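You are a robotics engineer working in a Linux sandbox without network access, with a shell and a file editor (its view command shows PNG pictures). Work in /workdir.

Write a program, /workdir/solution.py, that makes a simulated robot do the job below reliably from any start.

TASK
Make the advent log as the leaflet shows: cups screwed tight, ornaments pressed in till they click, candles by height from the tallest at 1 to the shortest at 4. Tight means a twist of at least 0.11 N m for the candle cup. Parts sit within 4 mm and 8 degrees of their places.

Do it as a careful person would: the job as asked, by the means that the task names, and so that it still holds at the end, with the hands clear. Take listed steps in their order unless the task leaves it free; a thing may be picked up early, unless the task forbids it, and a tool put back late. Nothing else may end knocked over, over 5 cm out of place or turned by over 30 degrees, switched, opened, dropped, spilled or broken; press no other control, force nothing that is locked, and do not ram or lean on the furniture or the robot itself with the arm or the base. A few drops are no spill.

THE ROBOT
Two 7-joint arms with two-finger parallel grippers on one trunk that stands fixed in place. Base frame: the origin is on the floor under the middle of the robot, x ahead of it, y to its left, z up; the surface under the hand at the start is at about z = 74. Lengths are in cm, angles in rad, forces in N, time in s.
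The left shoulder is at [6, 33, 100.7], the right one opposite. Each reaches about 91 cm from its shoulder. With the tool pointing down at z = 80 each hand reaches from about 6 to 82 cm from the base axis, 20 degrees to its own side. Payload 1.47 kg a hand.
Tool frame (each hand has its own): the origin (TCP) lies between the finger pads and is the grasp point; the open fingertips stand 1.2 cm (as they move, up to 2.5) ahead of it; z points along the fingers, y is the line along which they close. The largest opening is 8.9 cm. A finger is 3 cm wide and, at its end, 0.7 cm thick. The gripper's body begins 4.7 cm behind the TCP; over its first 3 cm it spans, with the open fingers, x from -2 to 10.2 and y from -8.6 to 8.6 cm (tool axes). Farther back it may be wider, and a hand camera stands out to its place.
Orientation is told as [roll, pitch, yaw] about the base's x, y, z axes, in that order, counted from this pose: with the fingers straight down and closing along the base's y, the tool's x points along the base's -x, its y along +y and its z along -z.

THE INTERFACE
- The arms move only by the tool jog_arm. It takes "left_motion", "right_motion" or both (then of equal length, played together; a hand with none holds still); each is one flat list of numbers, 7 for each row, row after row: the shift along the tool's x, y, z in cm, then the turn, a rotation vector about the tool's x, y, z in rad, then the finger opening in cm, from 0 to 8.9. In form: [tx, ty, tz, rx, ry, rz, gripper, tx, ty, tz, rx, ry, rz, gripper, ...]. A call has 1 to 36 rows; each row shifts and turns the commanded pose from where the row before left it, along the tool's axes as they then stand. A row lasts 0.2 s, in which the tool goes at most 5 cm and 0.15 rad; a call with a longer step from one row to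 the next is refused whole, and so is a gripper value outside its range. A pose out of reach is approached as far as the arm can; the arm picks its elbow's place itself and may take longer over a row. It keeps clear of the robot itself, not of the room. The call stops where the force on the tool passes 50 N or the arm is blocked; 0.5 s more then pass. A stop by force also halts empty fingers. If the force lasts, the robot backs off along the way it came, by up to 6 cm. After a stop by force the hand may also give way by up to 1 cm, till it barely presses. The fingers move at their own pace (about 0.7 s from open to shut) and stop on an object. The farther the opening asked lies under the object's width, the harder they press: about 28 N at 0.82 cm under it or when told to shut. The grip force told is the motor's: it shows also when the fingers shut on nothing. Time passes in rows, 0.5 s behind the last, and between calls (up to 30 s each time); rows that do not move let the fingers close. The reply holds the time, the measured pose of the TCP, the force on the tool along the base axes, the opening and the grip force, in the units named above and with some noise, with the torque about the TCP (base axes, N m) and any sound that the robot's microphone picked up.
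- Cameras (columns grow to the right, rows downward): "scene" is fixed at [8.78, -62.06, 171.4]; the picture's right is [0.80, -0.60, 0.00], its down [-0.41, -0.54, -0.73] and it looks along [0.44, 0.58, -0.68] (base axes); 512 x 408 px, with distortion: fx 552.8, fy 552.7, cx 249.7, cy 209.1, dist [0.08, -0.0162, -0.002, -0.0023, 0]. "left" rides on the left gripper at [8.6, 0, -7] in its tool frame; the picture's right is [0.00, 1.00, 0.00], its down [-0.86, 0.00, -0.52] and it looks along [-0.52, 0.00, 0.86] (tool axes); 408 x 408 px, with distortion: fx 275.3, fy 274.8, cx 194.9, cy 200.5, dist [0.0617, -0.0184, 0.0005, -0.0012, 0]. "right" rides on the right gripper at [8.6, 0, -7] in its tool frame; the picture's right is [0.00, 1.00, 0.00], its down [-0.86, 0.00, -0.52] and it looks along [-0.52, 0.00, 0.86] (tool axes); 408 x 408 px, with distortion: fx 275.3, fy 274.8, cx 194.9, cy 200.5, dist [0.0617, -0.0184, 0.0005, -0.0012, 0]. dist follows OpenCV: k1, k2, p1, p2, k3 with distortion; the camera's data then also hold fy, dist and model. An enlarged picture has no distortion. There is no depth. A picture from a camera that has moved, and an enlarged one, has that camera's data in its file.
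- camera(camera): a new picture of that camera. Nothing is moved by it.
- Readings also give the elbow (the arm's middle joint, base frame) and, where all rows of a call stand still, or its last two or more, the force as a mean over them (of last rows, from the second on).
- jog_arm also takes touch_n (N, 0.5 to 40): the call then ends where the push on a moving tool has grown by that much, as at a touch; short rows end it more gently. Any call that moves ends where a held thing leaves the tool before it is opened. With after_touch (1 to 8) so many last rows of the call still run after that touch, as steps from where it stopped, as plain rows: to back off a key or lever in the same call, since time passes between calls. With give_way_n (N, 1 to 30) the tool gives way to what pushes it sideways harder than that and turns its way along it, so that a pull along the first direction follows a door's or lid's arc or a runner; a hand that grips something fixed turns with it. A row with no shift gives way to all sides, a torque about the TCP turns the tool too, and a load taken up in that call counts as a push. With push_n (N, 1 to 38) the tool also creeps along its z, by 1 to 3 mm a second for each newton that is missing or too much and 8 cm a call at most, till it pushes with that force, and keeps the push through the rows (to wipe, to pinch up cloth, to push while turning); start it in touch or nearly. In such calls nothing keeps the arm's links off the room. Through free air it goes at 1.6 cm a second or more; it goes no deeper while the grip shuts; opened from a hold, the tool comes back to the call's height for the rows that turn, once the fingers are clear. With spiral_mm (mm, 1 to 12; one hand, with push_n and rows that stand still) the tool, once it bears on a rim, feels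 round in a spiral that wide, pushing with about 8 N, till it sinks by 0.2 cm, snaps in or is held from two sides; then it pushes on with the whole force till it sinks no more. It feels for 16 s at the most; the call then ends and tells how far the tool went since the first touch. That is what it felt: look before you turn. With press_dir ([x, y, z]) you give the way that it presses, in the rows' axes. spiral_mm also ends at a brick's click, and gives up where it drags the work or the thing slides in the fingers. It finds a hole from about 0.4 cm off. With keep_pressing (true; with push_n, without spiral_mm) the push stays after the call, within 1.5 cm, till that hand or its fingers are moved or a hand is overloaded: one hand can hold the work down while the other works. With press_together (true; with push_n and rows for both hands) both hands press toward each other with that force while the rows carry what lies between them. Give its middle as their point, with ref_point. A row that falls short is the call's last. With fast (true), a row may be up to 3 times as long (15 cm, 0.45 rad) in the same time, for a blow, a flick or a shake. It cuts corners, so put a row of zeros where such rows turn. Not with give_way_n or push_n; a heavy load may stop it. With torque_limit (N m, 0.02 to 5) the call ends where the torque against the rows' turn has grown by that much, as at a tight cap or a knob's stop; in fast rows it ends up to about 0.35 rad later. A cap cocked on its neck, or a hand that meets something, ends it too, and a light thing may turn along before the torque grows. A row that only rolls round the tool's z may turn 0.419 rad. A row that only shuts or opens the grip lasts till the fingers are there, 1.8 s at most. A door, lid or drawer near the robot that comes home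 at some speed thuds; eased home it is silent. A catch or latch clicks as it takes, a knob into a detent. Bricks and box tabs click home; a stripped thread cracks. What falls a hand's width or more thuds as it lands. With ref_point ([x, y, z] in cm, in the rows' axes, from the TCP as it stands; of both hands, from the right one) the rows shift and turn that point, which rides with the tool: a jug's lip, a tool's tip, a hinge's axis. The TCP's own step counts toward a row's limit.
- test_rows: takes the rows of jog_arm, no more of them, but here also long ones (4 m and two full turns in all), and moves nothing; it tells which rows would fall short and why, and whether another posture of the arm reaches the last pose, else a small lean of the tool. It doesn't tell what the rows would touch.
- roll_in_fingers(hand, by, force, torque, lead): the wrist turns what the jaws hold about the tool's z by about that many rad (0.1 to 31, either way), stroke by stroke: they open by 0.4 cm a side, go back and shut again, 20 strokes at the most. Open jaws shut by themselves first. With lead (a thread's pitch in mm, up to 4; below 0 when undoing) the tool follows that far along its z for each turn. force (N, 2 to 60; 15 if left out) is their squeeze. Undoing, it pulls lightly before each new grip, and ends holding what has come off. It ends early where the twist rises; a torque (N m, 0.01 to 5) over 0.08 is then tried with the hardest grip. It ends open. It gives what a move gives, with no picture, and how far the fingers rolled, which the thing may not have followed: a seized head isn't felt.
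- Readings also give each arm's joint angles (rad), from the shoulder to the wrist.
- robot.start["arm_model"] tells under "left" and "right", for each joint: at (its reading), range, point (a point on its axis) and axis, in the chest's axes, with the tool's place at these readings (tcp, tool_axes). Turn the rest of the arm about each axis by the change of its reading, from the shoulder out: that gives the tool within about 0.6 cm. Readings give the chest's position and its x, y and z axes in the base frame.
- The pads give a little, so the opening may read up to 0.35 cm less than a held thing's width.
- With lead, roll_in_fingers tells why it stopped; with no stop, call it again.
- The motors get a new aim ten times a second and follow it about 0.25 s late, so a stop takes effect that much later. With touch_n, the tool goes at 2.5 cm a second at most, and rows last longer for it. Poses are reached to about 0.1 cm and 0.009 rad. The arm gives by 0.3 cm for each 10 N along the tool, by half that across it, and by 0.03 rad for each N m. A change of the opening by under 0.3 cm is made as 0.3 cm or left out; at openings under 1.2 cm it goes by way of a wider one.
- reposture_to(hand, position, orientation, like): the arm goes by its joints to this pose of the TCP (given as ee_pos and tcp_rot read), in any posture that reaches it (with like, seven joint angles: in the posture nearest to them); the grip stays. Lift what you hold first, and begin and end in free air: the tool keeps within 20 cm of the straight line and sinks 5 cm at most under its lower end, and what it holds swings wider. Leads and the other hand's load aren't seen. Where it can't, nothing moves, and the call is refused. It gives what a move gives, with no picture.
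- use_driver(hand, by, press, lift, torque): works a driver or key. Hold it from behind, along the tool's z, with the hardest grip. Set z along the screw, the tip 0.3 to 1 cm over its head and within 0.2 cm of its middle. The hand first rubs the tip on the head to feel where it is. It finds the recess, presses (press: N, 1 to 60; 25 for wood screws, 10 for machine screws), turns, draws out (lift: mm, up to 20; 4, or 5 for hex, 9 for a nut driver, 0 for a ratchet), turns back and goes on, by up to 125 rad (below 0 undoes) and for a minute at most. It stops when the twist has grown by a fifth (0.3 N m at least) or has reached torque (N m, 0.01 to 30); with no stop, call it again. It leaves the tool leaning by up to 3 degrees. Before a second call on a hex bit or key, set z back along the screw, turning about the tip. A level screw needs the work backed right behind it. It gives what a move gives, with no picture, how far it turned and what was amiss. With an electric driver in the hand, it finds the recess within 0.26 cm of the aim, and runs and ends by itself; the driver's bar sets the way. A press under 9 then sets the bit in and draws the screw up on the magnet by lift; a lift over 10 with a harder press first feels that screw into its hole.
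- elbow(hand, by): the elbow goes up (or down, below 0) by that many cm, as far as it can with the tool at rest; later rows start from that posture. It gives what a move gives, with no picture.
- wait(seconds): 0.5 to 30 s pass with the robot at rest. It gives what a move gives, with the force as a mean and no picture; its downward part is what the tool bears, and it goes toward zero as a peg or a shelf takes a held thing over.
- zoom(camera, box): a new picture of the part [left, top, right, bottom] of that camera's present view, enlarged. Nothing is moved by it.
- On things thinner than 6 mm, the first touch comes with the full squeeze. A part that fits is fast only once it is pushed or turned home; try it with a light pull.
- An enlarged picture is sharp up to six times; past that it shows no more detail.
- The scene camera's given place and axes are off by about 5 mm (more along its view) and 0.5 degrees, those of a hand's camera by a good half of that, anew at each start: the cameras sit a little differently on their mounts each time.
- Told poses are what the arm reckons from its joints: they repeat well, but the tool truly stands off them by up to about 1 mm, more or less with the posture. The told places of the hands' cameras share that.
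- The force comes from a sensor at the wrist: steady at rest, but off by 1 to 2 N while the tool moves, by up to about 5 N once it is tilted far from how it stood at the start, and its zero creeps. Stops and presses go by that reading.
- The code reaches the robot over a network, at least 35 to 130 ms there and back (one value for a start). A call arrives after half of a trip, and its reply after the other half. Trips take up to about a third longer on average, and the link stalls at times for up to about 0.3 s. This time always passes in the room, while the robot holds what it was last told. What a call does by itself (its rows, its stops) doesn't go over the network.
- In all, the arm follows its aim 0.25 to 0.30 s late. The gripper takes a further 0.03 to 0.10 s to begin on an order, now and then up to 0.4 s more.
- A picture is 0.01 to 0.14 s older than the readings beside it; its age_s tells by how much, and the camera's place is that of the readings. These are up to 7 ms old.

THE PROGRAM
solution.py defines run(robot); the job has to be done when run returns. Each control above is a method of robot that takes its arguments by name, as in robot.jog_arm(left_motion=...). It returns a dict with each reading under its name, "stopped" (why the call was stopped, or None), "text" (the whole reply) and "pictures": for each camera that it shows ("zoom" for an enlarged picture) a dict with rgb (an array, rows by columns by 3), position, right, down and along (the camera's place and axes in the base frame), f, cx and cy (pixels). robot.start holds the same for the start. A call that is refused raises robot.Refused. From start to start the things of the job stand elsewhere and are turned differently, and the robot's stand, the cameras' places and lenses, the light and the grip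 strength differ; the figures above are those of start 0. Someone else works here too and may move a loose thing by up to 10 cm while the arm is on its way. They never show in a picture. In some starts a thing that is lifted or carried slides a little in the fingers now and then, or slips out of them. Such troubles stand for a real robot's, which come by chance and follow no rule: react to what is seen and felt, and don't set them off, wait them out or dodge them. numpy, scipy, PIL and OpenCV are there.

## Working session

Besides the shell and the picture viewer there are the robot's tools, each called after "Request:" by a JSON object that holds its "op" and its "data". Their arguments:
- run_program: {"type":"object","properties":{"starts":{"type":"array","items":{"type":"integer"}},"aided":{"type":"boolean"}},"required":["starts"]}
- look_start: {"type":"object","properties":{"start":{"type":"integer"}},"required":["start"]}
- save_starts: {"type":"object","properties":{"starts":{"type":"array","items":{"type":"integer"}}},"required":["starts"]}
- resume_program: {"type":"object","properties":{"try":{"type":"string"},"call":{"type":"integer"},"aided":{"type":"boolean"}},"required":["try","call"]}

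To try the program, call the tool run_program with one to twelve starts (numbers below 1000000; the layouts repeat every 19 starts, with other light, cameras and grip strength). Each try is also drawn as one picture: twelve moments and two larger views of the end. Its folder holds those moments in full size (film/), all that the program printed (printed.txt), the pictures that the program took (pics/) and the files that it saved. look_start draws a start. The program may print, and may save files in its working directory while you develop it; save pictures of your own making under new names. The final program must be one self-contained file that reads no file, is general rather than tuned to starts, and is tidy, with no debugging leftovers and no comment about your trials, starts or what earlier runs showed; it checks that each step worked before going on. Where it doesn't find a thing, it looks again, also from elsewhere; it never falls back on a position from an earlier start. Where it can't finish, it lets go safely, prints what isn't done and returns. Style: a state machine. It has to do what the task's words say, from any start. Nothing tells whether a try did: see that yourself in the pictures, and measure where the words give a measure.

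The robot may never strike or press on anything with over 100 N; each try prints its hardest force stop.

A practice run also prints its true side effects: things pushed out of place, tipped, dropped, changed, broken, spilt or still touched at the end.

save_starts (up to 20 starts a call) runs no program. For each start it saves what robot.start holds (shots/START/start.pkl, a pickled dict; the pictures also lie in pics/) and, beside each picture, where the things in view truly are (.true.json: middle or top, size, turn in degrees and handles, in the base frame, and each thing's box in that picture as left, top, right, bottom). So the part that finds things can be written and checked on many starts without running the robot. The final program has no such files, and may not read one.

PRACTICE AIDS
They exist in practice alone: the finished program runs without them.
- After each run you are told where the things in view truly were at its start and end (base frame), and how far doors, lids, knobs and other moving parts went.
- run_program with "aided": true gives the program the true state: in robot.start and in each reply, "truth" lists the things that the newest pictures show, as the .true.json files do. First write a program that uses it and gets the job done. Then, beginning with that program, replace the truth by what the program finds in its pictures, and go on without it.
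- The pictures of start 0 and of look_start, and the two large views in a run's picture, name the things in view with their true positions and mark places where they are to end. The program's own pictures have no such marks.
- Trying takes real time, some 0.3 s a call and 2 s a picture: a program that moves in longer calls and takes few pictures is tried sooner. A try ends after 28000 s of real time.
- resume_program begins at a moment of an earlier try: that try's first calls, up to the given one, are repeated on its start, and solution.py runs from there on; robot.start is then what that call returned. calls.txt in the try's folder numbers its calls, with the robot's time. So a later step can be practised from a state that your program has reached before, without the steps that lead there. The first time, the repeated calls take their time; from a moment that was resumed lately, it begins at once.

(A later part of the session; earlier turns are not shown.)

```bash
cd /workdir && cat src/d_scene.py
```

```text
# ---------------------------------------------------------------- finding the log, the boards and the leaflet

MARK_STEP = 0.05
LOG_MARKS = [np.array([hole]) for holes in HOLES.values() for hole in holes] + [np.array(d) for d in DIGITS]


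def draw_marks(marks, middle, half, step, yaw=0.0):
    """A picture of holes and digits as they lie on the log, round that middle."""
    n = round(half / step)
    image = np.zeros((2 * n + 1, 2 * n + 1), np.uint8)
    for mark in marks:
        points = np.round((((mark - middle) @ turn(UP * yaw)[:2, :2].T) / step + n) * 16).astype(np.int32)
        if len(mark) == 1:
            cv2.circle(image, points[0].tolist(), round(0.3 / step * 16), 255, -1, cv2.LINE_AA, 4)
        else:
            cv2.polylines(image, [points], False, 255, max(1, round(0.2 / step)), cv2.LINE_AA, 4)
    return cv2.GaussianBlur(image.astype(np.float32) / 255, (0, 0), 1.2)


def dark_marks(view, plane, half, step):
    """Small dark things on a bright ground, as they lie in that plane."""
    image = view.on_plane(view.rgb[..., 0].astype(np.float32), plane, half, step)
    n = round(0.5 / step) * 2 + 1
    ground = cv2.morphologyEx(image, cv2.MORPH_CLOSE, np.ones((n, n), np.uint8))
    return ramp(1 - image / (ground + 1), 0.2, 0.7) * ramp(ground, 70, 110)


def area_plane(z):
    return flat(*WORK_AREA.mean(0), z), np.ptp(WORK_AREA, axis=0) / 2


def area_point(index, step):
    """x and y of a (row, column) in a picture of the work area."""
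    return WORK_AREA[0] + np.array(index)[::-1] * step


def gather(views, images, z, step):
    """The mean of what the views show over the work area at height z."""
    plane, half = area_plane(z)
    total = sum(view.on_plane(image, plane, half, step) for view, image in zip(views, images))
    return total[..., :-1] / (total[..., -1:] + 0.5)


def peak(image):
    return np.unravel_index(np.argmax(image), image.shape)


def wood_and_bark(view):
    maps, seen = view.colours(), 1 - view.robot_mask().astype(np.float32)
    return np.dstack([maps['wood'], np.maximum(maps['brown'], maps['black']), np.ones_like(seen)]) * seen[..., None]


def find_log(views):
    """Rough poses that the log may have: a wooden disc in a ring of bark, turned as its holes and digits tell."""
    step = 0.5
    seen = gather(views, map(wood_and_bark, views), LOG_TOP, step)
    r = np.hypot(*np.meshgrid(span(12, step), span(12, step)))
    disc, ring = (r < LOG_RADIUS - 1).astype(np.float32), (abs(r - LOG_RADIUS + 0.2) < 0.4).astype(np.float32)
    score = (cv2.filter2D(seen[..., 0], -1, disc / disc.sum(), borderType=cv2.BORDER_CONSTANT)
             + cv2.filter2D(seen[..., 1] - seen[..., 0], -1, ring / ring.sum(), borderType=cv2.BORDER_CONSTANT))
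    plane, step, turns = flat(*area_point(peak(score), step), LOG_TOP), 0.1, np.radians(np.arange(0, 360, 3))
    inside = np.hypot(*np.meshgrid(span(11.8, step), span(11.8, step))) < LOG_RADIUS - 0.8
    marks = sorted((dark_marks(view, plane, 11.8, step) * inside for view in views if view.shows(plane.p, 5)),
                   key=np.sum)[-6:]
    if score.max() < 0.4 or not marks:
        return []
    seen = cv2.GaussianBlur(np.mean(marks, 0), (0, 0), 1.5)
    fits = np.array([cv2.matchTemplate(seen, draw_marks(LOG_MARKS, 0, 9.8, step, yaw), cv2.TM_CCOEFF_NORMED)
                     for yaw in turns])
    guesses = []
    for _ in range(6):
        k, row, column = peak(fits)
        guesses.append(flat(*(plane.p[:2] + np.array([column, row]) * step - 2.0), LOG_TOP, turns[k]))
        fits[np.cos(turns - turns[k]) > 0.95] = -1
    return guesses


def sight_marks(view, log, reach):
    """(place on the log, pixel) of each hole and digit seen within reach of where it should be."""
    found = []
    for mark in LOG_MARKS:
        middle = (mark.min(0) + mark.max(0)) / 2
        plane, half = log @ flat(*middle, 0), 0.6 if len(mark) == 1 else 1.25
        if not view.shows(plane.p, -half):
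            continue
        fit = cv2.matchTemplate(dark_marks(view, plane, half + reach, MARK_STEP),
                                draw_marks([mark], middle, half, MARK_STEP), cv2.TM_CCOEFF_NORMED)
        row, column = peak(fit)
        if fit[row, column] < 0.8 or not (0 < row < len(fit) - 1 and 0 < column < len(fit) - 1):
            continue
        shift = [k + (c - a) / (2 * (2 * b - a - c) + 1e-9) for k, (a, b, c) in
                 ((column, fit[row, column - 1:column + 2]), (row, fit[row - 1:row + 2, column]))]
        found.append((np.append(middle, 0), view.project(plane([*(np.array(shift) * MARK_STEP - reach), 0]))))
    return found


def fit_log(views, log, play=0.0):
    """The log's exact pose and how many sightings agree. With play (cm), the cameras' mounts are fitted too."""
    def unpack(x):
        for camera, mount, change in zip(cameras, mounts, x[3:].reshape(-1, 6)):
            camera.mount = mount @ Pose(change[:3], turn(change[3:]))
        return flat(x[0], x[1], LOG_TOP, x[2])

    def misses(x):
        pose = unpack(x)
        return np.vstack([(view.project(pose(places)) - pixels) / (view.scale(log.p) * 0.03 + 0.2)
                          for view, places, pixels in sightings])

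    cameras = list(dict.fromkeys(view.camera for view in views if play))
    mounts = [camera.mount for camera in cameras]
    x = np.r_[log.p[:2], yaw_of(log), np.zeros(6 * len(cameras))]
    start, doubt = x.copy(), np.r_[5, 5, 1, np.tile([play] * 3 + [play / 60] * 3, len(cameras))]
    for reach in (1.2, 0.4):
        sightings = [(view, *map(np.array, zip(*found))) for view in views if (found := sight_marks(view, log, reach))]
        if not sightings:
            return log, 0
        x = least_squares(lambda x: np.r_[misses(x).ravel(), (x - start) / doubt], x, x_scale=doubt, loss='soft_l1').x
        log = unpack(x)
    return log, int(np.sum(np.linalg.norm(misses(x), axis=1) < 4))


def find_shape(seen, step, weight, half, yaws):
    """Where a flat shape fits best in a picture of the work area: (score, x, y, yaw).

    weight(x, y) is positive where the shape should show and negative where it should not."""
    def kernel(yaw, x, y):
        c, s = math.cos(yaw), math.sin(yaw)
        k = weight(c * x + s * y, c * y - s * x)
        return (k / np.abs(k).sum()).astype(np.float32)

    coarse, (x, y) = cv2.blur(seen, (3, 3))[::3, ::3].copy(), np.meshgrid(*[span(half, 3 * step)] * 2)
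    fits = np.array([cv2.filter2D(coarse, -1, kernel(yaw, x, y), borderType=cv2.BORDER_CONSTANT) for yaw in yaws])
    k, *index = peak(fits)
    x, y = np.meshgrid(*[span(half, step)] * 2)
    patch = cv2.getRectSubPix(cv2.copyMakeBorder(seen, *[len(x)] * 4, cv2.BORDER_CONSTANT), (len(x) + 8,) * 2,
                              (3 * int(index[1]) + len(x), 3 * int(index[0]) + len(x)))
    yaws = yaws[k] + np.radians(span(3, 0.5))
    fits = np.array([cv2.matchTemplate(patch, kernel(yaw, x, y), cv2.TM_CCORR) for yaw in yaws])
    k, *shift = peak(fits)
    return fits.max(), *area_point(3 * np.array(index) + shift - 4, step), yaws[k]


def log_corners(log):
    return log(lathe((-LOG_HEIGHT, LOG_RADIUS + 0.2), (0, LOG_RADIUS + 0.2)))


def surface_evidence(view, log):
    """For board and for paper: +1 where it shows, -1 where the ground shows, 0 where something hides it."""
    maps, hidden = view.colours(), view.robot_mask()
    view.paint(hidden, log_corners(log))
    seen = (1 - hidden) * np.clip(1 - maps['brass'] - maps['red'] - maps['black'], 0, 1)
    bright = ramp(view.rgb[..., 0] / np.float32(np.median(view.rgb[::4, ::4, 0]) + 1), 0.65, 0.85)
    return np.dstack([2 * maps['wood'] * bright - 1, 2 * maps['pale'] - 1, np.ones_like(seen)]) * seen[..., None]


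def find_furniture(views, log):
    """The boards and the leaflet's stand, each as a pose on the table."""
    def board_weight(x, y):
        out = np.maximum(abs(x) - BOARD_SIZE[0] / 2, abs(y) - BOARD_SIZE[1] / 2)
        return np.clip(-out / 0.2, -1, 1) * ramp(abs(out), 2.0, 1.0)

    def sheet_weight(x, y):
        out = np.maximum(-x, abs(y) - SHEET_WIDTH / 2)
        return np.clip(-out / 0.2, -1, 1) * ramp(out, 3.0, 2.0) * (abs(x) < 1.3)

    step, boards = 0.15, []
    evidence = [surface_evidence(view, log) for view in views]
    wood = gather(views, evidence, TABLE + BOARD_SIZE[2], step)[..., 0].copy()
    for _ in range(2):
        score, x, y, yaw = find_shape(wood, step, board_weight, 16, np.radians(np.arange(0, 180, 4)))
        if score > 0.25:
            boards.append(flat(x, y, TABLE, yaw))
            corners = boards[-1](np.array([[-1, -1, 0], [1, -1, 0], [1, 1, 0], [-1, 1, 0]]) * BOARD_SIZE / 2)
            cv2.fillConvexPoly(wood, np.round((corners[:, :2] - WORK_AREA[0]) / step).astype(np.int32), -1)
    paper = gather(views, evidence, TABLE, step)[..., 1].copy()
    score, x, y, yaw = find_shape(paper, step, sheet_weight, 25, np.radians(span(12, 2)))
    return boards, flat(x, y, TABLE, yaw) if score > 0.15 else None


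def stand_solids(leaflet, half_width):
    sheet = leaflet @ Pose(np.zeros(3), turn([0, SHEET_LEAN, 0])) @ flat(1.5, 0, SHEET_LENGTH / 2)
    return [Solid(sheet, (1.9, half_width, SHEET_LENGTH / 2)),
            Solid(leaflet @ flat(STAND_DEPTH / 2, 0, 0), (STAND_DEPTH / 2, half_width, 0.3))]


NEXT_WORKPLACE = Solid(flat(75, -81, TABLE), (22, 20, 23))


@dataclass(eq=False)
class Slot:
    """A place on the log and the state of the work there."""
    name: str
    kind: Kind
    seat: Pose
    part: Part = None
    fast: bool = False
    full_pushes: int = 0

    @property
    def done(self):
        return self.part and (self.fast or self.kind in CANDLES)


def leaflet_slots():
    """All slots, in the order of the leaflet's steps."""
    slots = [Slot(f'cup {k + 1}', CUP, flat(*stud, 0)) for k, stud in enumerate(STUDS)]
    slots += [Slot(kind.name, kind, flat(*hole, -PEG_LENGTH, np.pi / 2))
              for kind in (CONE, TOADSTOOL, STAR) for hole in HOLES[kind.name]]
    return slots + [Slot(kind.name, kind, flat(*stud, CUP_FLOOR)) for kind, stud in zip(CANDLES, STUDS)]


@dataclass
class Scene:
    """Where everything was last seen."""
    log: Pose = None
    boards: list = field(default_factory=list)
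    leaflet: Pose = None
    parts: list = field(default_factory=list)
    slots: list = field(default_factory=leaflet_slots)

    @property
    def board_solids(self):
        return [Solid(board.shifted(UP * BOARD_SIZE[2] / 2), BOARD_SIZE / 2) for board in self.boards]

    @property
    def leaflet_solids(self):
        return stand_solids(self.leaflet, SHEET_WIDTH / 2 + 0.5) if self.leaflet else []

    @property
    def platforms(self):
        return [rod(-LOG_HEIGHT, 0, LOG_RADIUS).moved(self.log), *self.board_solids] if self.log else []

    def solids(self, without=None):
        parts = [solid for part in self.parts if part is not without for solid in part.solids]
        return self.platforms + self.leaflet_solids + parts + [NEXT_WORKPLACE]

    def seat(self, slot):
        return self.log @ slot.seat

    @property
    def loose_parts(self):
        return [part for part in self.parts if all(slot.part is not part for slot in self.slots)]

    @property
    def missing(self):
        kinds = list(KIT)
        for part in self.parts:
            kinds.remove(part.kind)
        return kinds

    def fits(self, slot, pose):
        """Whether a part in that pose sits in the slot."""
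        seat = self.seat(slot)
        askew = slot.kind is STAR and abs(math.sin(yaw_of(pose) - yaw_of(seat))) > math.sin(math.radians(5))
        return np.linalg.norm((pose.p - seat.p) * [1, 1, 0.5]) < 0.4 and angle_between(pose.axis, UP) < 0.12 and not askew

    def take_in(self, part):
        """Notes a part that sits in its slot."""
        for slot in self.slots:
            if slot.kind is part.kind and not slot.part and self.fits(slot, part.pose):
                slot.part = part

    def resting(self, kind, pose, depth):
        """Where a part comes to rest that is let go in that pose, sunk in by that depth."""
        if pose.axis[2] < 0.97:
            return pose
        rise = {'cup': THREAD_LENGTH, 'candle': CUP_FLOOR}.get(kind.family, 0.1 - PEG_LENGTH) if depth else 0.0
        return flat(*pose.p[:2], self.floor_under(pose.p) + rise, yaw_of(pose))

    def move_log(self, log):
        """What stands on the log goes with it."""
        for part in self.parts:
            if self.floor_under(part.pose.p, -1.0) == LOG_TOP:
                part.pose = log @ self.log.inverse() @ part.pose
        self.log = log

    def floor_under(self, point, margin=0.0):
        """The height of the table, a board or the log at that place, or within the margin of it."""
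        x, y = point[:2]
        tops = [solid.pose.p[2] + solid.half[-1] for solid in self.platforms
                if solid.distance(np.array([x, y, solid.pose.p[2]])) < margin]
        return max(tops, default=TABLE)
```

```bash
cd /workdir && cat src/e_find.py
```

```text
# ---------------------------------------------------------------- finding the parts

COLOURS = ('brass', 'red', 'brown', 'pale', 'peg')
VOXEL = 0.5


def read_colours(view, scene, point=None, held=False):
    """Stores for each colour where the view shows it (228), shows none of it (28) or cannot tell (128)."""
    def closed(image, cm):
        size = int(cm * scale / 2) * 2 + 3
        return cv2.morphologyEx(image, cv2.MORPH_CLOSE, cv2.getStructuringElement(cv2.MORPH_ELLIPSE, (size, size)))

    pose = view.pose
    if point is None:
        point = pose.p + pose.axis * (pose.p[2] - TABLE) / max(-pose.axis[2], 0.5)
    scale = view.scale(point)
    maps, robot = view.colours(max(0.8, 0.035 * scale)), view.robot_mask()
    dark_sides, log_face, view.log_mask = view.blank(), view.blank(), view.blank()
    for board in scene.board_solids:
        view.paint(dark_sides, board.pose(grid(*[(-h, h) for h in board.half + 0.1])))
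        view.paint(dark_sides, board.pose(grid(*[(-h, h) for h in board.half[:2] - 0.25], [board.half[2]])), 0)
    view.paint(view.log_mask, log_corners(scene.log))
    view.paint(log_face, scene.log(lathe((0, LOG_RADIUS - 0.9))))
    dark_sides = (dark_sides | view.log_mask) > log_face
    brass, red, brown = maps['brass'], closed(maps['red'], 0.5), closed(maps['brown'] * ~dark_sides, 0.5)
    ground = np.clip(1 - brass - red - brown, 0, 1)
    if not held:
        ground, brown = ground * (1 - robot), brown * (1 - robot)
    bright = ground * np.clip(1 - maps['black'] - np.where(dark_sides, closed(maps['brown'], 0.5), maps['brown']), 0, 1)
    ground = bright if held else ground
    light = cv2.GaussianBlur(view.rgb[..., 0].astype(np.float32), (0, 0), 1.0)
    peg = np.where(log_face, ramp(light / (closed(light, 0.9) + 1), 0.85, 0.7), maps['wood'])
    layers = (brass - ground, red - ground, brown - bright * (1 - maps['pale']),
              bright * (2 * maps['pale'] + maps['wood'] - 1), bright * (2 * peg - 1))
    view.evidence = {colour: (100 * layer + 128.5).astype(np.uint8) for colour, layer in zip(COLOURS, layers)}
    return view


def visible_pieces(kind, pose, scene):
    """The part's pieces in the room, less what is sunk in a hole; scene is None for a part in the air."""
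    sunk = scene.floor_under(pose.p, 0.3) - pose.p[2] if scene and pose.axis[2] > 0.95 else 0.0
    sunk = sunk if sunk < 1.6 else 0.0
    return [(colour, pose(np.maximum(corners, [-9, -9, sunk]))) for colour, corners in kind.pieces
            if corners[:, 2].max() > sunk + 0.3]


def outline(view, pieces):
    """For each piece: its colour, and points of the part's outline with their outward normals in the picture."""
    hulls, spacing, eye = [], max(0.25 * view.scale(pieces[0][1][0]), 3), view.pose
    for colour, corners in pieces:
        uv = view.project(corners, eye)
        order = cv2.convexHull(uv.astype(np.float32), returnPoints=False)[:, 0]
        order = np.append(order, order[0])
        edges = np.diff(uv[order], axis=0)
        hulls.append((colour, corners[order], uv[order], unit(edges[:, ::-1] * [1, -1]), np.hypot(*edges.T) + 1e-9))
    for k, (colour, corners, uv, normals, lengths) in enumerate(hulls):
        ends = np.cumsum(lengths)
        along = np.arange(spacing / 2, ends[-1], spacing)
        edge = np.searchsorted(ends, along)
        back = ((ends[edge] - along) / lengths[edge])[:, None]
        pixels = uv[edge] * back + uv[edge + 1] * (1 - back)
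        free = np.ones(len(edge), bool)
        for _, _, other, walls, _ in hulls[:k] + hulls[k + 1:]:
            free &= (pixels @ walls.T - np.sum(other[:-1] * walls, 1)).max(1, initial=-1) > 0.1
        if free.any():
            yield colour, (corners[edge] * back + corners[edge + 1] * (1 - back))[free], normals[edge[free]]


def hidden_by(platforms, points, eye):
    """Which points lie behind the top of a board or of the log."""
    hidden = np.zeros(len(points), bool)
    for solid in platforms:
        below = solid.pose.p[2] + solid.half[-1] - points[:, 2]
        if below.max() > 0.01:
            crossing = points + (eye - points) * (below / (eye[2] - points[:, 2]))[:, None]
            hidden |= (below > 0.01) & (solid.distance(crossing) < 0.15)
    return hidden


def edge_misses(view, pieces, reach, platforms):
    """Outline points, the direction in space in which each is measured, its miss in cm and its weight."""
    eye, scale = view.pose, view.scale(pieces[0][1][0])
    step = max(reach * scale / 8, 0.6)
    steps = np.arange(-11, 12) * step
    edges = list(outline(view, pieces))
    if not edges:
        return np.zeros((0, 8))
    profiles = np.vstack([view.sample(view.evidence[colour], view.project(points, eye)[:, None]
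                                      + steps[:, None] * normals[:, None], 128) for colour, points, normals in edges])
    points, normals = (np.vstack([edge[k] for edge in edges]) for k in (1, 2))
    sums = np.cumsum(profiles - 128.0, 1) / 300
    inside, outside = sums[:, 3:-3] - sums[:, :-6], sums[:, 6:] - sums[:, 3:-3]
    contrast, each = inside - outside, np.arange(len(points))
    best = np.argmax(contrast[:, 1:-1] - 0.03 * abs(np.arange(-7, 8)), 1) + 1
    a, b, c = (contrast[each, best + k] for k in (-1, 0, 1))
    miss = (best - 7.5 + np.clip((c - a) / (2 * np.maximum(2 * b - a - c, 0.05)), -1, 1)) * step
    weight = np.clip(np.minimum(inside[each, best], -outside[each, best]), 0, 1) * ~hidden_by(platforms, points, eye.p)
    ways = np.c_[normals, -np.sum(normals * (view.project(points, eye) - view.centre), 1) / view.f] @ eye.R.T
    return np.c_[points, ways, miss * ((points - eye.p) @ eye.axis) / view.f, weight / (0.03 + 1 / scale) ** 2]


FREE, UPRIGHT = np.array([20, 20, 20, 40, 40, 40.0]), np.array([20, 20, 1e9, 1e9, 1e9, 40])


def fit_part(kind, pose, views, scene, stiffness=FREE, reaches=(0.7, 0.7, 0.5, 0.4, 0.3, 0.2, 0.2), trust=0.0):
    """Moves the pose till the part's outline lies on the colour edges of all views; trust holds it back."""
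    platforms, first = scene.platforms if scene else [], pose
    for reach in reaches:
        pieces = visible_pieces(kind, pose, scene)
        rows = np.vstack([edge_misses(view, pieces, reach, platforms) for view in views])
        middle, corners = pose(UP * kind.body), np.vstack([corners for _, corners in pieces])
        lowest = corners[corners[:, 2].argmin()]
        if scene and abs(gap := scene.floor_under(middle) + 0.03 - lowest[2]) < 0.7:
            rows = np.vstack([rows, [*lowest, *UP, gap, 4000]])
        miss = rows[:, 6]
        J = np.c_[rows[:, 3:6], np.cross(rows[:, :3] - middle, rows[:, 3:6])]
        x, pull = np.zeros(6), trust * np.r_[first(UP * kind.body) - middle, rotvec_of(first.R @ pose.R.T)]
        for softness in (1.0, 0.4, 0.25):
            weight = rows[:, 7] / (1 + ((miss - J @ x) / (softness * reach)) ** 2)
            x = np.linalg.solve(J.T @ (J * weight[:, None]) + np.diag(stiffness + trust), J.T @ (weight * miss) + pull)
        pose = pose.turned(x[3:], middle).shifted(x[:3])
    return pose


def support(views, kind, pose, scene):
    """Over all views, in cm2: the part's area that shows its colours less what shows none; the area that tells."""
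    middle, pieces = pose(UP * kind.body), visible_pieces(kind, pose, scene)
    total = np.zeros(2)
    for view in views:
        labels, eye = view.blank(), view.pose
        for colour, corners in pieces if (eye.p - middle) @ pose.axis > 0 else pieces[::-1]:
            view.paint(labels, corners, COLOURS.index(colour) + 1)
        x, y, w, h = cv2.boundingRect(labels)
        window = np.s_[y:y + h, x:x + w]
        for colour, share in ((kind.colour, 1.0), ('pale', 0.4)):
            seen = (view.evidence[colour][window] - 128.0) * (labels[window] == COLOURS.index(colour) + 1) / 100
            if middle[2] < LOG_TOP:
                seen = np.maximum(seen, view.log_mask[window] - 1.0)
            total += np.array([seen.sum(), np.abs(seen).sum()]) * share / view.scale(middle) ** 2
    return total


def convincing(seen, area=1.5, share=0.55):
    agrees, tells = seen
    return agrees > max(share * tells, area)


def plausibility(kind, pose, scene):
    """1 for a part that rests on something, less for one that floats or is sunk into something."""
    corners = np.vstack([corners for _, corners in visible_pieces(kind, pose, scene)])
    gap = min(corners[:, 2].min() - TABLE, *(solid.distance(corners).min() for solid in scene.platforms))
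    return 1 / (1 + max(abs(gap) - 0.35, 0))


def fit_lying(kind, pose, views, scene):
    """Fits a part in any pose; gives its support, weighed by how plausible the pose is, and the pose."""
    pose = fit_part(kind, pose, views, scene)
    return support(views, kind, pose, scene) * [plausibility(kind, pose, scene), 1], pose


def fit_standing(kind, pose, views, scene):
    """The same for each way in which the part could stand upright there, on something or in a hole."""
    middle = pose(UP * kind.body)
    floors = {scene.floor_under(middle, margin) for margin in (-0.5, 1.0)}
    for floor, depth in itertools.product(floors, {'cup': [0], 'candle': [0, 1.2]}.get(kind.family, [PEG_LENGTH])):
        if floor - depth >= TABLE and abs(floor - depth + kind.body - middle[2]) < 1.8:
            fitted = fit_part(kind, flat(*middle[:2], floor - depth, yaw_of(pose)), views, scene, UPRIGHT)
            yield support(views, kind, fitted, scene) * [1.08 if depth else 1.04, 1], fitted


def fit_held(kind, pose, views, tool):
    """Fits a part in the fingers, where it may have swung about the pads or slid; gives its support and its pose."""
    fits = []
    for swing, slide in [(0, 0), (0.25, 0), (-0.25, 0), (0.5, 0), (-0.5, 0), (0, 0.7), (0, -0.7), (0, 1.4)]:
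        guess = pose.turned(tool.R[:, 1] * swing, tool(UP * 1.5)).shifted(-UP * slide)
        fitted = fit_part(kind, guess, views, None, trust=1200)
        fits.append((support(views, kind, fitted, None) * [0.95 if swing or slide else 1, 1], fitted))
    return max(fits, key=lambda fit: fit[0][0])


def resting_turns(kind):
    """Ways in which the part may stand, lie or lean."""
    degrees = {'cup': (40, 86, 135, 180), 'cone': (45, 78, 105, 140), 'toadstool': (35, 70, 99, 127, 157, 180),
               'star': (55, 78, 93), 'candle': (75, 90)}[kind.family]
    spins = np.radians((0, 45, 90, 135)) if kind is STAR else (0,)
    count = 24 if kind.family in ('star', 'candle') else 12
    headings = np.linspace(0, 2 * np.pi, count, endpoint=False)
    turns = [leaning(0, heading) for heading in (headings[:count // 2] if kind is STAR else [0])]
    turns += [leaning(math.radians(tilt), heading, spin) for tilt in degrees for spin in spins
              for heading in (headings if tilt < 180 else [0])]
    return np.array(turns)


def inner_points(kind):
    """Points that fill the part's coloured body, from its middle."""
    points = grid(span(2.5, VOXEL), span(2.5, VOXEL), np.arange(VOXEL / 2, kind.length, VOXEL))
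    inside = np.min([solid.distance(points) for solid in kind.solids], 0) < -0.15
    lowest = min(corners[:, 2].min() for colour, corners in kind.pieces if colour == kind.colour)
    return points[inside & (points[:, 2] > lowest)] - UP * kind.body


class Votes:
    """For each small cube over the table, how well the views agree that it has a part's colour."""

    def __init__(self, views, scene):
        self.origin = np.append(WORK_AREA[0], TABLE + VOXEL / 2)
        heights = self.origin[2] + np.arange(36) * VOXEL
        agree = tell = 0
        for view in views:
            high = np.dstack([view.evidence[colour] for colour in COLOURS[:3]]).astype(np.int16) - 128
            low = np.where(view.log_mask[..., None], np.maximum(high, 0), high)
            seen = np.array([view.on_plane(low if z < LOG_TOP else high, *area_plane(z), VOXEL) for z in heights])
            agree, tell = agree + seen, tell + np.abs(seen)
        self.volume = ((3 * agree - tell) / (2 * tell + np.float32(200))).transpose(3, 2, 1, 0)
        lumps = uniform_filter(np.maximum(self.volume, 0), (0, 3, 3, 3))
        self.seeds = np.argwhere(lumps > 0.25)
        self.strengths = lumps[tuple(self.seeds.T)]
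        self.places = self.origin + self.seeds[:, 1:] * VOXEL
        for solid in scene.platforms + scene.leaflet_solids:
            self.clear(solid, 0.0)

    def clear(self, solid, margin):
        gone = solid.distance(self.places) < margin
        self.strengths[gone] = 0
        self.volume[tuple(self.seeds[gone].T)] = 0

    def best(self, colours):
        """The colour and place of the strongest lump of these colours, and its strength."""
        strengths = self.strengths * np.isin(self.seeds[:, 0], [COLOURS.index(colour) for colour in colours])
        if not strengths.any():
            return None, None, 0
        k = strengths.argmax()
        return COLOURS[self.seeds[k, 0]], self.places[k], strengths[k]

    def climb(self, kind, seed):
        """The poses near the seed in which the part takes in most votes."""
        volume, turns = self.volume[COLOURS.index(kind.colour)], resting_turns(kind)
        filling = inner_points(kind)
        shapes = filling[::len(filling) // 70 | 1] @ turns.transpose(0, 2, 1) / VOXEL
        middles = np.tile((seed - self.origin) / VOXEL, (len(turns), 1))
        for _ in range(14):
            moves = np.concatenate([np.tile(np.vstack([[0, 0, 0], np.eye(3), -np.eye(3)]), (len(turns), 1, 1)),
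                                    turns[:, None, :, 2] * [[2], [-2]]], 1)
            index = np.round((middles[:, None] + moves)[:, :, None] + shapes[:, None]).astype(int)
            inside = np.clip(index, 0, np.array(volume.shape) - 1)
            votes = np.where(index[..., 2] < 0, -0.5, volume[inside[..., 0], inside[..., 1], inside[..., 2]]).sum(2)
            if not votes.argmax(1).any():
                break
            middles += moves[np.arange(len(turns)), votes.argmax(1)]
        return [Pose(self.origin + middles[k] * VOXEL - turns[k][:, 2] * kind.body, turns[k])
                for k in np.argsort(-votes.max(1))[:5 if kind is STAR else 1]]


def best_pose(kind, guesses, views, scene):
    """Fits the part from each guess, then from the other resting turns that look best; (support, pose)."""
    def best():
        return max(fits, key=lambda fit: fit[0][0])

    def merit(pose):
        return -support(views, kind, pose, scene)[0] * plausibility(kind, pose, scene)

    fits = [fit_lying(kind, pose, views, scene) for pose in guesses]
    if kind.family not in ('star', 'candle'):
        middle = best()[1](UP * kind.body)
        others = sorted((Pose(middle - R[:, 2] * kind.body, R) for R in resting_turns(kind)), key=merit)
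        others = sorted((fit_part(kind, pose, views, scene, FREE, (1.0, 0.7)) for pose in others[:10]), key=merit)
        fits += [fit_lying(kind, pose, views, scene) for pose in others[:2]]
    pose = best()[1]
    if kind is CUP or (kind.family in ('cone', 'candle') and abs(pose.axis[2]) < 0.8):
        fits.append(fit_lying(kind, pose.turned(pose.R[:, 0] * np.pi, pose(UP * kind.body)), views, scene))
    fits += fit_standing(kind, pose, views, scene)
    return best()


def explain_away(part, views):
    """Takes a part's own pixels out of the views, so that they count for no other."""
    for view in views:
        mask = view.blank()
        for _, corners in part.kind.pieces:
            view.paint(mask, part.pose(corners), grow=1)
        for colour, image in view.evidence.items():
            image[(mask > 0) & ((image < 128) | (colour in (part.kind.colour, 'brown')))] = 128


def find_parts(views, scene, wanted, known=()):
    """Looks for the wanted kinds of parts, besides the known parts, in views from several places."""
    for view in views:
        read_colours(view, scene)
    for part in known:
        explain_away(part, views)
    votes, wanted, found = Votes(views, scene), list(wanted), []
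    for solid in [solid for part in known for solid in part.solids]:
        votes.clear(solid, 0.5)
    for _ in range(80):
        colour, seed, strength = votes.best({kind.colour for kind in wanted})
        if strength < 0.25:
            break
        near = [view for view in views if view.shows(seed, 1.0)]
        if sum(view.sample(view.evidence[colour], view.project(seed)[None, None], 128) > 160 for view in near) >= 2:
            kinds = [kind for kind in dict.fromkeys(wanted) if kind.colour == colour]
            fits = [(*best_pose(kind, votes.climb(kind, seed), near, scene), kind) for kind in kinds]
            seen, pose, kind = max(fits, key=lambda fit: fit[0][0])
            if convincing(seen, 7.0):
                found.append(Part(kind, pose))
                wanted.remove(kind)
                explain_away(found[-1], views)
                for solid in found[-1].solids:
                    votes.clear(solid, 0.7)
        votes.clear(rod(-1, 1, 1).moved(flat(*seed)), 0.0)
    return found
```

```bash
cd /workdir && cat src/f_arm.py src/h_bench.py
```

```text
# ---------------------------------------------------------------- the robot's body

FINGERS_DOWN = np.diag([-1.0, 1.0, -1.0])
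OPEN = 8.9
PAD_HALF, PAD_THICKNESS = 1.5, 0.7
CAMERA_ON_TOOL = Pose(np.array([8.6, 0, -7.0]), np.array([[0, -0.855, -0.5186], [1, 0, 0], [0, -0.5186, 0.855]]))


def tool_pose(position, angles):
    return Pose(np.array(position, float), Rotation.from_euler('xyz', angles).as_matrix() @ FINGERS_DOWN)


def viewpoint(point, distance, yaw, elevation):
    """The tool pose whose camera looks at the point from that distance and direction."""
    R = turn(UP * yaw) @ turn([0, elevation - math.asin(CAMERA_ON_TOOL.axis[2]), 0]) @ FINGERS_DOWN
    return Pose(point - R @ (CAMERA_ON_TOOL.axis * distance + CAMERA_ON_TOOL.p), R)


def fingertip(width):
    """How far the fingertips stand ahead of the TCP at this opening."""
    return math.sqrt(4.2 ** 2 - (width / 2 - 1.4) ** 2) - 1.7


def pad_balls(width):
    """The finger pads as balls (x, y, z, radius) in the tool's frame."""
    tip, y = fingertip(width), width / 2
    balls = [(x, y + dy, tip, 0) for x in (-PAD_HALF, -0.5, 0.5, PAD_HALF) for dy in (0, PAD_THICKNESS)]
    balls += [(x, y + 0.35, tip - back, 0.4) for x in (-1.15, -0.4, 0.4, 1.15) for back in (0.6, 1.5, 2.6, 3.8)]
    balls += [(x, y + 0.8, tip - back, 0.6) for x in (-0.4, 0.4) for back in (1.3, 2.4, 3.5, 4.7)]
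    return np.vstack([balls, np.array(balls) * [1, -1, 1, 1]])


def body_balls(width):
    """The gripper behind its pads, with its camera."""
    finger = np.array([0, width / 2 + 0.6, fingertip(width) - 5.0, 1.1])
    knuckle = np.array([0, np.interp(width, [0, 3, 5, OPEN], [4.3, 5.6, 6.4, 7.7]),
                        np.interp(width, [0, 3, 5, OPEN], [-4.3, -4.8, -5.4, -6.9]), 1.1])
    balls = np.vstack([np.linspace(finger, knuckle, 4), np.linspace(knuckle, [0, 4.2, -9.5, 1.3], 4)[1:],
                       [(0, 3.2, -6.8, 2.1), (0, 2.3, -9.8, 3.2), (0, 1.6, -13, 3.8)]])
    return np.vstack([balls, balls * [1, -1, 1, 1], [(0, 0, -6.8, 2.1), (0, 0, -17, 4.2), (-4.0, 0, -10, 2.7),
                                                     (9.2, 0, -8.2, 2.1), (6.8, 0, -10, 1.3), (4.8, 0, -11.3, 1.3)]])


def hand_balls(width):
    return np.vstack([pad_balls(width), body_balls(width)])


def placed_balls(balls, p, R):
    """Balls of the tool's frame in the room, for one pose or for many."""
    centres = balls[:, :3] @ np.swapaxes(R, -1, -2) + p[..., None, :]
    return np.concatenate([centres, np.broadcast_to(balls[:, 3:], centres.shape[:-1] + (1,))], -1)


class Linkage:
    """One arm's kinematics, for many postures at once."""

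    def __init__(self, start, hand):
        model, axes = start['arm_model'][hand], np.array(start['chest axes']).T
        chest = Pose(np.array(start['chest position'], float), axes)
        self.side, self.at, self.limits = SIDE[hand], np.array(model['at']), np.array(model['range'])
        self.points, self.axes = chest(model['point']), unit(np.array(model['axis']) @ axes.T)
        self.tool = chest @ Pose(np.array(model['tcp']), turn(rotvec_of(np.array(model['tool_axes']).T)))
        self.cross = np.array([np.cross(np.eye(3), axis) for axis in self.axes])
        self.shoulder = self.points[0]

    def forward(self, q):
        """The tool's place and axes, and a point and the axis of each joint."""
        R, t = np.tile(np.eye(3), (len(q), 1, 1)), np.zeros((len(q), 3))
        points, axes = [], []
        for point, axis, K, angle in zip(self.points, self.axes, self.cross, (q - self.at).T[..., None, None]):
            points.append(R @ point + t)
            axes.append(R @ axis)
            R = R @ (np.eye(3) + np.sin(angle) * K + (1 - np.cos(angle)) * (K @ K))
            t = points[-1] - R @ point
        return R @ self.tool.p + t, R @ self.tool.R, np.stack(points, 1), np.stack(axes, 1)

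    def tool_at(self, q):
        p, R, _, _ = self.forward(q[None])
        return Pose(p[0], R[0])

    def jacobian(self, q):
        p, R, points, axes = self.forward(q)
        return p, R, np.concatenate([np.cross(axes, p[:, None] - points), axes], 2).transpose(0, 2, 1)

    def inverse(self, p, R, near=None):
        """Elbow-up postures for these tool poses, and which of them reach their pose."""
        if near is None:
            wrist = p - 24 * R[:, :, 2] - self.shoulder
            q = np.tile([0, 0.4, 0, 1.5, 0, 1.1, 0], (len(p), 1))
            q[:, 0] = -self.side * np.arctan2(wrist[:, 1], wrist[:, 0])
            twist = np.swapaxes(self.forward(q)[1], 1, 2) @ R
            sense = np.sign(self.axes[6] @ self.tool.axis)
            q[:, 6] = sense * np.arctan2(twist[:, 1, 0] - twist[:, 0, 1], twist[:, 0, 0] + twist[:, 1, 1])
        else:
            q = np.array(np.broadcast_to(near, (len(p), 7)))
        scale = np.array([1, 1, 1, 20, 20, 20.0])
        for _ in range(12):
            here, axes, J = self.jacobian(q)
            error = np.c_[p - here, rotvec_of(R @ np.swapaxes(axes, 1, 2))] * scale
            J = J * scale[:, None] * [1, 1, 0, 1, 1, 1, 1]
            step = (np.swapaxes(J, 1, 2) @ np.linalg.solve(J @ np.swapaxes(J, 1, 2) + np.eye(6), error[..., None]))[..., 0]
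            q += step * np.minimum(1, 0.6 / (np.abs(step).max(1, keepdims=True) + 1e-9))
        if near is None:
            q[:, 6] = (q[:, 6] + np.pi) % (2 * np.pi) - np.pi
        return q, np.linalg.norm(error, axis=1) < 0.05

    def posture_for(self, point, look):
        """The posture for a look (distance, yaw, elevation) at a point, or as near to the point as the arm gets."""
        pose = viewpoint(np.array(point, float), look[0], -self.side * math.radians(look[1]), math.radians(look[2]))
        p = pose.p + np.outer(np.arange(20), unit((self.shoulder - pose.p) * [1, 1, 0]))
        q, reached = self.inverse(p, np.tile(pose.R, (len(p), 1, 1)))
        return q[np.argmax(reached & (q[:, 3] > 0.7))]

    def strain(self, q):
        """How awkward postures are: 0 for easy ones, infinite near a limit, a stretched arm or a straight wrist."""
        spare = np.minimum(q - self.limits[:, 0], self.limits[:, 1] - q).min(1)
        stretch, wrist = q[:, 3] - 0.58, np.abs(q[:, 5]) - 0.25
        strain = ramp(spare, 0.5, 0.15) + 2 * ramp(stretch, 0.45, 0) + ramp(wrist, 0.35, 0) + ramp(abs(q[:, 4]), 1, 2)
        strain += q[:, 5] < 0
        return np.where((spare > 0.15) & (stretch > 0) & (wrist > 0) & (q[:, 1] > -1.2), strain, np.inf)

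    def arm_balls(self, q):
        """The arm from the elbow to the flange, as balls."""
        p, R, points, axes = self.forward(q)
        elbow, wrist = points[:, 3], points[:, 5]
        bend = wrist + axes[:, 4] * np.sum((elbow - wrist) * axes[:, 4], 1, keepdims=True)
        centres = [elbow, (elbow + bend) / 2, *(wrist + (bend - wrist) * k for k in (0, 0.2, 0.4, 0.6, 0.8)),
                   p - 22 * R[:, :, 2], p - 27 * R[:, :, 2], (elbow + self.shoulder) / 2]
        radii = np.broadcast_to(np.array([10, 11, 6, 6, 6, 6.5, 7, 5, 5, 7.5])[:, None], (len(q), 10, 1))
        return np.concatenate([np.stack(centres, 1), radii], 2)


class Arm(Linkage):
    """One arm with its readings, its gripper and its camera. Its aim is the pose that it was last told."""

    def __init__(self, robot, hand):
        super().__init__(robot.start, hand)
        self.robot, self.hand, self.camera, self.opening = robot, hand, Camera(), OPEN
        self.lens, self.clicks = robot.start['pictures'][hand], 0
        self.home = self.posture_for((58, 0, LOG_TOP), (52, 45, 35))
        self.read(robot.start, None)

    def read(self, reply, aim):
        self.pose = tool_pose(reply[self.hand + '_ee_pos'], reply[self.hand + '_tcp_rot'])
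        self.q, self.force, self.torque = (np.array(reply[f'{self.hand}_{name}'])
                                           for name in ('joint angles', 'wrist_force', 'ft_torque'))
        self.width = reply[self.hand + '_width']
        sounds = ' '.join(line for line in reply.get('text', '').splitlines() if line.startswith('heard'))
        self.clicks += 'snap' in sounds or 'click' in sounds
        self.aim = self.pose if aim is None or reply['stopped'] else aim
        return not reply.get('stopped')

    def balls_at(self, q):
        tool = self.tool_at(q)
        return np.vstack([placed_balls(hand_balls(self.width), tool.p, tool.R), self.arm_balls(q[None])[0]])

    @property
    def balls(self):
        return self.balls_at(self.q)

    @property
    def holding(self):
        return self.opening == 0 and self.width > 0.2

    @property
    def eye(self):
        return self.pose @ CAMERA_ON_TOOL @ self.camera.mount

    def follow(self, poses, **options):
        """Leads the tool through the poses, one in each row; False if the robot stopped before the last."""
        for first in range(0, len(poses), 36):
            path = [self.aim, *poses[first:first + 36]]
            steps = [a.inverse() @ b for a, b in zip(path, path[1:])]
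            rows = [round(float(x), 6) for step in steps for x in (*step.p, *rotvec_of(step.R), self.opening)]
            reply = self.robot.jog_arm(**{self.hand + '_motion': rows}, **options)
            if not self.read(reply, None if 'push_n' in options else path[-1]):
                return False
        return True

    def move(self, pose, step=2.0, **options):
        """Goes straight to the pose."""
        shift, twist = pose.p - self.aim.p, rotvec_of(pose.R @ self.aim.R.T)
        count = max(1, math.ceil(max(np.linalg.norm(shift) / step, np.linalg.norm(twist) / 0.12)))
        shares = np.arange(1, count + 1) / count
        return self.follow([self.aim.turned(twist * k, self.aim.p).shifted(shift * k) for k in shares], **options)

    def shift(self, by, **options):
        return self.move(self.aim.shifted(by), **options)

    def twist(self, angle, step=0.4, lead=0.0, **options):
        """Turns clockwise about the vertical through the fingertips, sinking by the lead in each turn."""
        plumb = angle_between(self.aim.axis, -UP) < 0.03
        axis, about = self.aim.axis if plumb else -UP, self.aim(UP * fingertip(self.width))
        count = max(1, math.ceil(abs(angle) / (step if plumb else min(step, 0.14))))
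        return self.follow([self.aim.turned(axis * a, about).shifted(axis * lead * a / (2 * np.pi))
                            for a in np.arange(1, count + 1) * angle / count], **options)

    def rest(self, rows=2, **options):
        return self.follow([self.aim] * rows, **options)

    def grip(self, opening):
        self.opening = float(np.clip(opening, 0, OPEN))
        return self.rest(1)

    def take_posture(self, q):
        pose = self.tool_at(q)
        angles = Rotation.from_matrix(pose.R @ FINGERS_DOWN).as_euler('xyz')
        return self.read(self.robot.reposture_to(hand=self.hand, position=pose.p.tolist(), orientation=angles.tolist(),
                                                 like=q.tolist()), pose)

    def picture(self, box):
        return self.robot.zoom(camera=self.hand, box=[int(round(x)) for x in box])['pictures']['zoom']

    def box_round(self, point, size, rim=0.0):
        """The part of the camera's picture that shows that many cm round a point; None if it is out of view."""
        local, side = self.eye.inverse()(point), self.lens['rgb'].shape[0]
        middle = self.lens['f'] * local[:2] / max(local[2], 1e-3) + [self.lens['cx'], self.lens['cy']]
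        if local[2] < 3 or np.abs(middle / side - 0.5).max() > 0.5 - rim:
            return None
        half = np.clip(self.lens['f'] * size / local[2] / 2, side / 12, side / 2)
        middle = np.clip(middle, half, side - half)
        return [*(middle - half), *(middle + half)]


# ---------------------------------------------------------------- the two arms at the table

class Trouble(Exception):
    """A step did not go as planned."""


def require(condition, otherwise):
    if not condition:
        raise Trouble(otherwise)


# Whatever stands on the table keeps within these.
UNSEEN = [Solid(flat(70, 0, TABLE), (26, 56, 13.5)), *stand_solids(flat(74, 0, TABLE), 45)]
SURVEY_AIMS = ((63, 25), (46, 20), (66, 8))
SURVEY_LOOKS = ((42, 30, 62), (40, 115, 70), (36, 190, 72))
LOG_LOOKS = ((30, 55, 50), (30, 125, 62))


class Bench:
    """The arms and what they know of the table: looking and moving about."""

    def __init__(self, robot):
        self.refused, self.scene = robot.Refused, Scene()
        self.arms, self.shunned = [Arm(robot, hand) for hand in HANDS], []

    def other(self, arm):
        return self.arms[arm is self.arms[0]]

    def room(self, arm, without=None, wary=False):
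        unseen = UNSEEN if wary or not self.scene.leaflet else []
        return Room(self.scene.solids(without) + unseen, self.other(arm).balls)

    def rooms(self, without=None):
        """The room that each arm has while the other is parked."""
        return {arm: Room(self.scene.solids(without), self.other(arm).balls_at(self.other(arm).home), self.shunned)
                for arm in self.arms}

    def travel(self, arm, q, load=None, wary=False):
        """Goes to a posture, by another way if the robot refuses a leg."""
        barred, arrived = [], np.abs(q - arm.q).max() < 0.01
        while not arrived:
            way = find_way(arm, self.room(arm, wary=wary), arm.q, q, padded_hand(arm.width, load), barred)
            require(way is not None and len(barred) < 12, f'no free way for the {arm.hand} arm')
            for stop in way:
                try:
                    require(arm.take_posture(stop), f'the {arm.hand} arm was stopped on its way')
                except self.refused:
                    barred.append([arm.q, stop])
                    break
            else:
                arrived = True

    def park(self, arm):
        self.travel(arm, arm.home)

    def free(self, arm):
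        """Gets the other arm out of this one's way."""
        self.park(self.other(arm))

    def view(self, arm, box):
        return View(arm.picture(box), arm.camera, np.vstack([arm.balls for arm in self.arms]))

    def close_up(self, arm, point, size):
        box = arm.box_round(point, size)
        require(box, f'the {arm.hand} camera does not point at the work')
        return self.view(arm, box)

    def face(self, arm, points, seen_from, without=None, distances=(20, 27, 36)):
        """Brings the arm to where its camera sees the points well."""
        cost, q = best_viewpoint(arm, self.room(arm), self.room(arm, without), points, seen_from, distances)
        require(np.isfinite(cost), 'no place to look from')
        self.travel(arm, q)

    def read(self, view, part, held=False):
        """Makes a view ready for measuring one part."""
        read_colours(view, self.scene, part.middle, held)
        for other in self.scene.parts:
            if other is not part and view.shows(other.middle, other.kind.length):
                explain_away(other, [view])
        return view

    def look_round(self, x, y):
        """Whole pictures and enlarged quarters of the table round (x, y), from three places on each side."""
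        wholes, quarters = [], []
        for arm in self.arms:
            self.free(arm)
            half = arm.lens['rgb'].shape[0] // 2
            for look in SURVEY_LOOKS:
                self.travel(arm, arm.posture_for((x, y * arm.side, TABLE), look), wary=True)
                if arm.opening < OPEN:
                    arm.grip(OPEN)
                wholes.append(self.view(arm, (0, 0, 2 * half, 2 * half)))
                quarters += [self.view(arm, (*corner, *(corner + half))) for corner in grid((0, half), (0, half))]
            if arm.camera.white is None:
                arm.camera.balance([view.rgb for view in wholes if view.camera is arm.camera])
        return wholes, quarters

    def look_at_log(self, point):
        """Close views of the log from two places on each side."""
        views = []
        for arm in self.arms[::-1]:
            self.free(arm)
            for look in LOG_LOOKS:
                self.travel(arm, arm.posture_for(point, look), wary=True)
                views.append(self.close_up(arm, point, 2.4 * LOG_RADIUS + 1.5 * (point[2] - LOG_TOP)))
        return views

    def locate_log(self, views):
        """Finds the log and looks at it closely; the first time, its marks also tell how the cameras sit."""
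        known, guesses = self.scene.log, find_log(views)
        require(guesses, 'the log is not to be seen')
        close = self.look_at_log(guesses[0].p + UP * 5 * bool(known))
        log = max([known] * bool(known) + guesses, key=lambda log: sum(len(sight_marks(v, log, 1.2)) for v in close))
        log, sightings = fit_log(views + close, log, play=0.0 if known else 0.3)
        require(sightings >= (8 if known else 20), 'the marks on the log are not clear')
        self.scene.move_log(log)
        return close

    def measure_held(self, arm, part):
        """Measures a part in the fingers and the log under it, with both cameras at once. Gives the part's pose."""
        watcher, wide, close = self.other(arm), [], []
        self.face(watcher, [part.pose.p, part.middle], [arm.eye.p], distances=(30, 38))
        for eye in (arm, watcher):
            close.append(self.close_up(eye, part.pose(UP * part.kind.length / 2), part.kind.length + 5))
            wide.append(self.close_up(eye, part.pose.p - 2 * UP, 3 * LOG_RADIUS))
            close[-1].camera = wide[-1].camera = replace(eye.camera)
        if self.scene.floor_under(part.pose.p) == LOG_TOP:
            log, sightings = fit_log(wide, self.scene.log, play=0.08)
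            require(sightings >= 2, 'the log is not where it was')
            self.scene.move_log(log)
        seen, pose = fit_held(part.kind, part.pose, [self.read(view, part, held=True) for view in close], arm.pose)
        require(convincing(seen, 3.0), f'the {part.kind.name} is not to be made out in the fingers')
        self.park(watcher)
        return pose

    def confirm(self, part, views):
        """The pose in which the views show the part, near the one it should have; None if they do not show it."""
        for view in views:
            self.read(view, part)
        upright = part.tilt < 0.1
        pose = fit_part(part.kind, part.pose, views + part.views, self.scene, UPRIGHT if upright else FREE)
        return pose if convincing(support(views, part.kind, pose, self.scene)) else None

    def examine(self, part):
        """Looks closely at a part from two sides, and from more if its pose is not yet clear."""
        arm, views = self.arms[int(part.middle[1] < 0)], []
        self.free(arm)
        for _ in range(4):
            self.face(arm, [part.middle], [view.pose.p for view in views], part)
            views.append(self.read(self.close_up(arm, part.middle, part.kind.length + 7), part))
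            if len(views) > 1:
                seen, pose = best_pose(part.kind, [part.pose], views, self.scene)
                if convincing(seen, 4.0, share=0.72):
                    break
        require(convincing(seen, 4.0), f'the {part.kind.name} is not where it was')
        part.pose, part.views = pose, views
```

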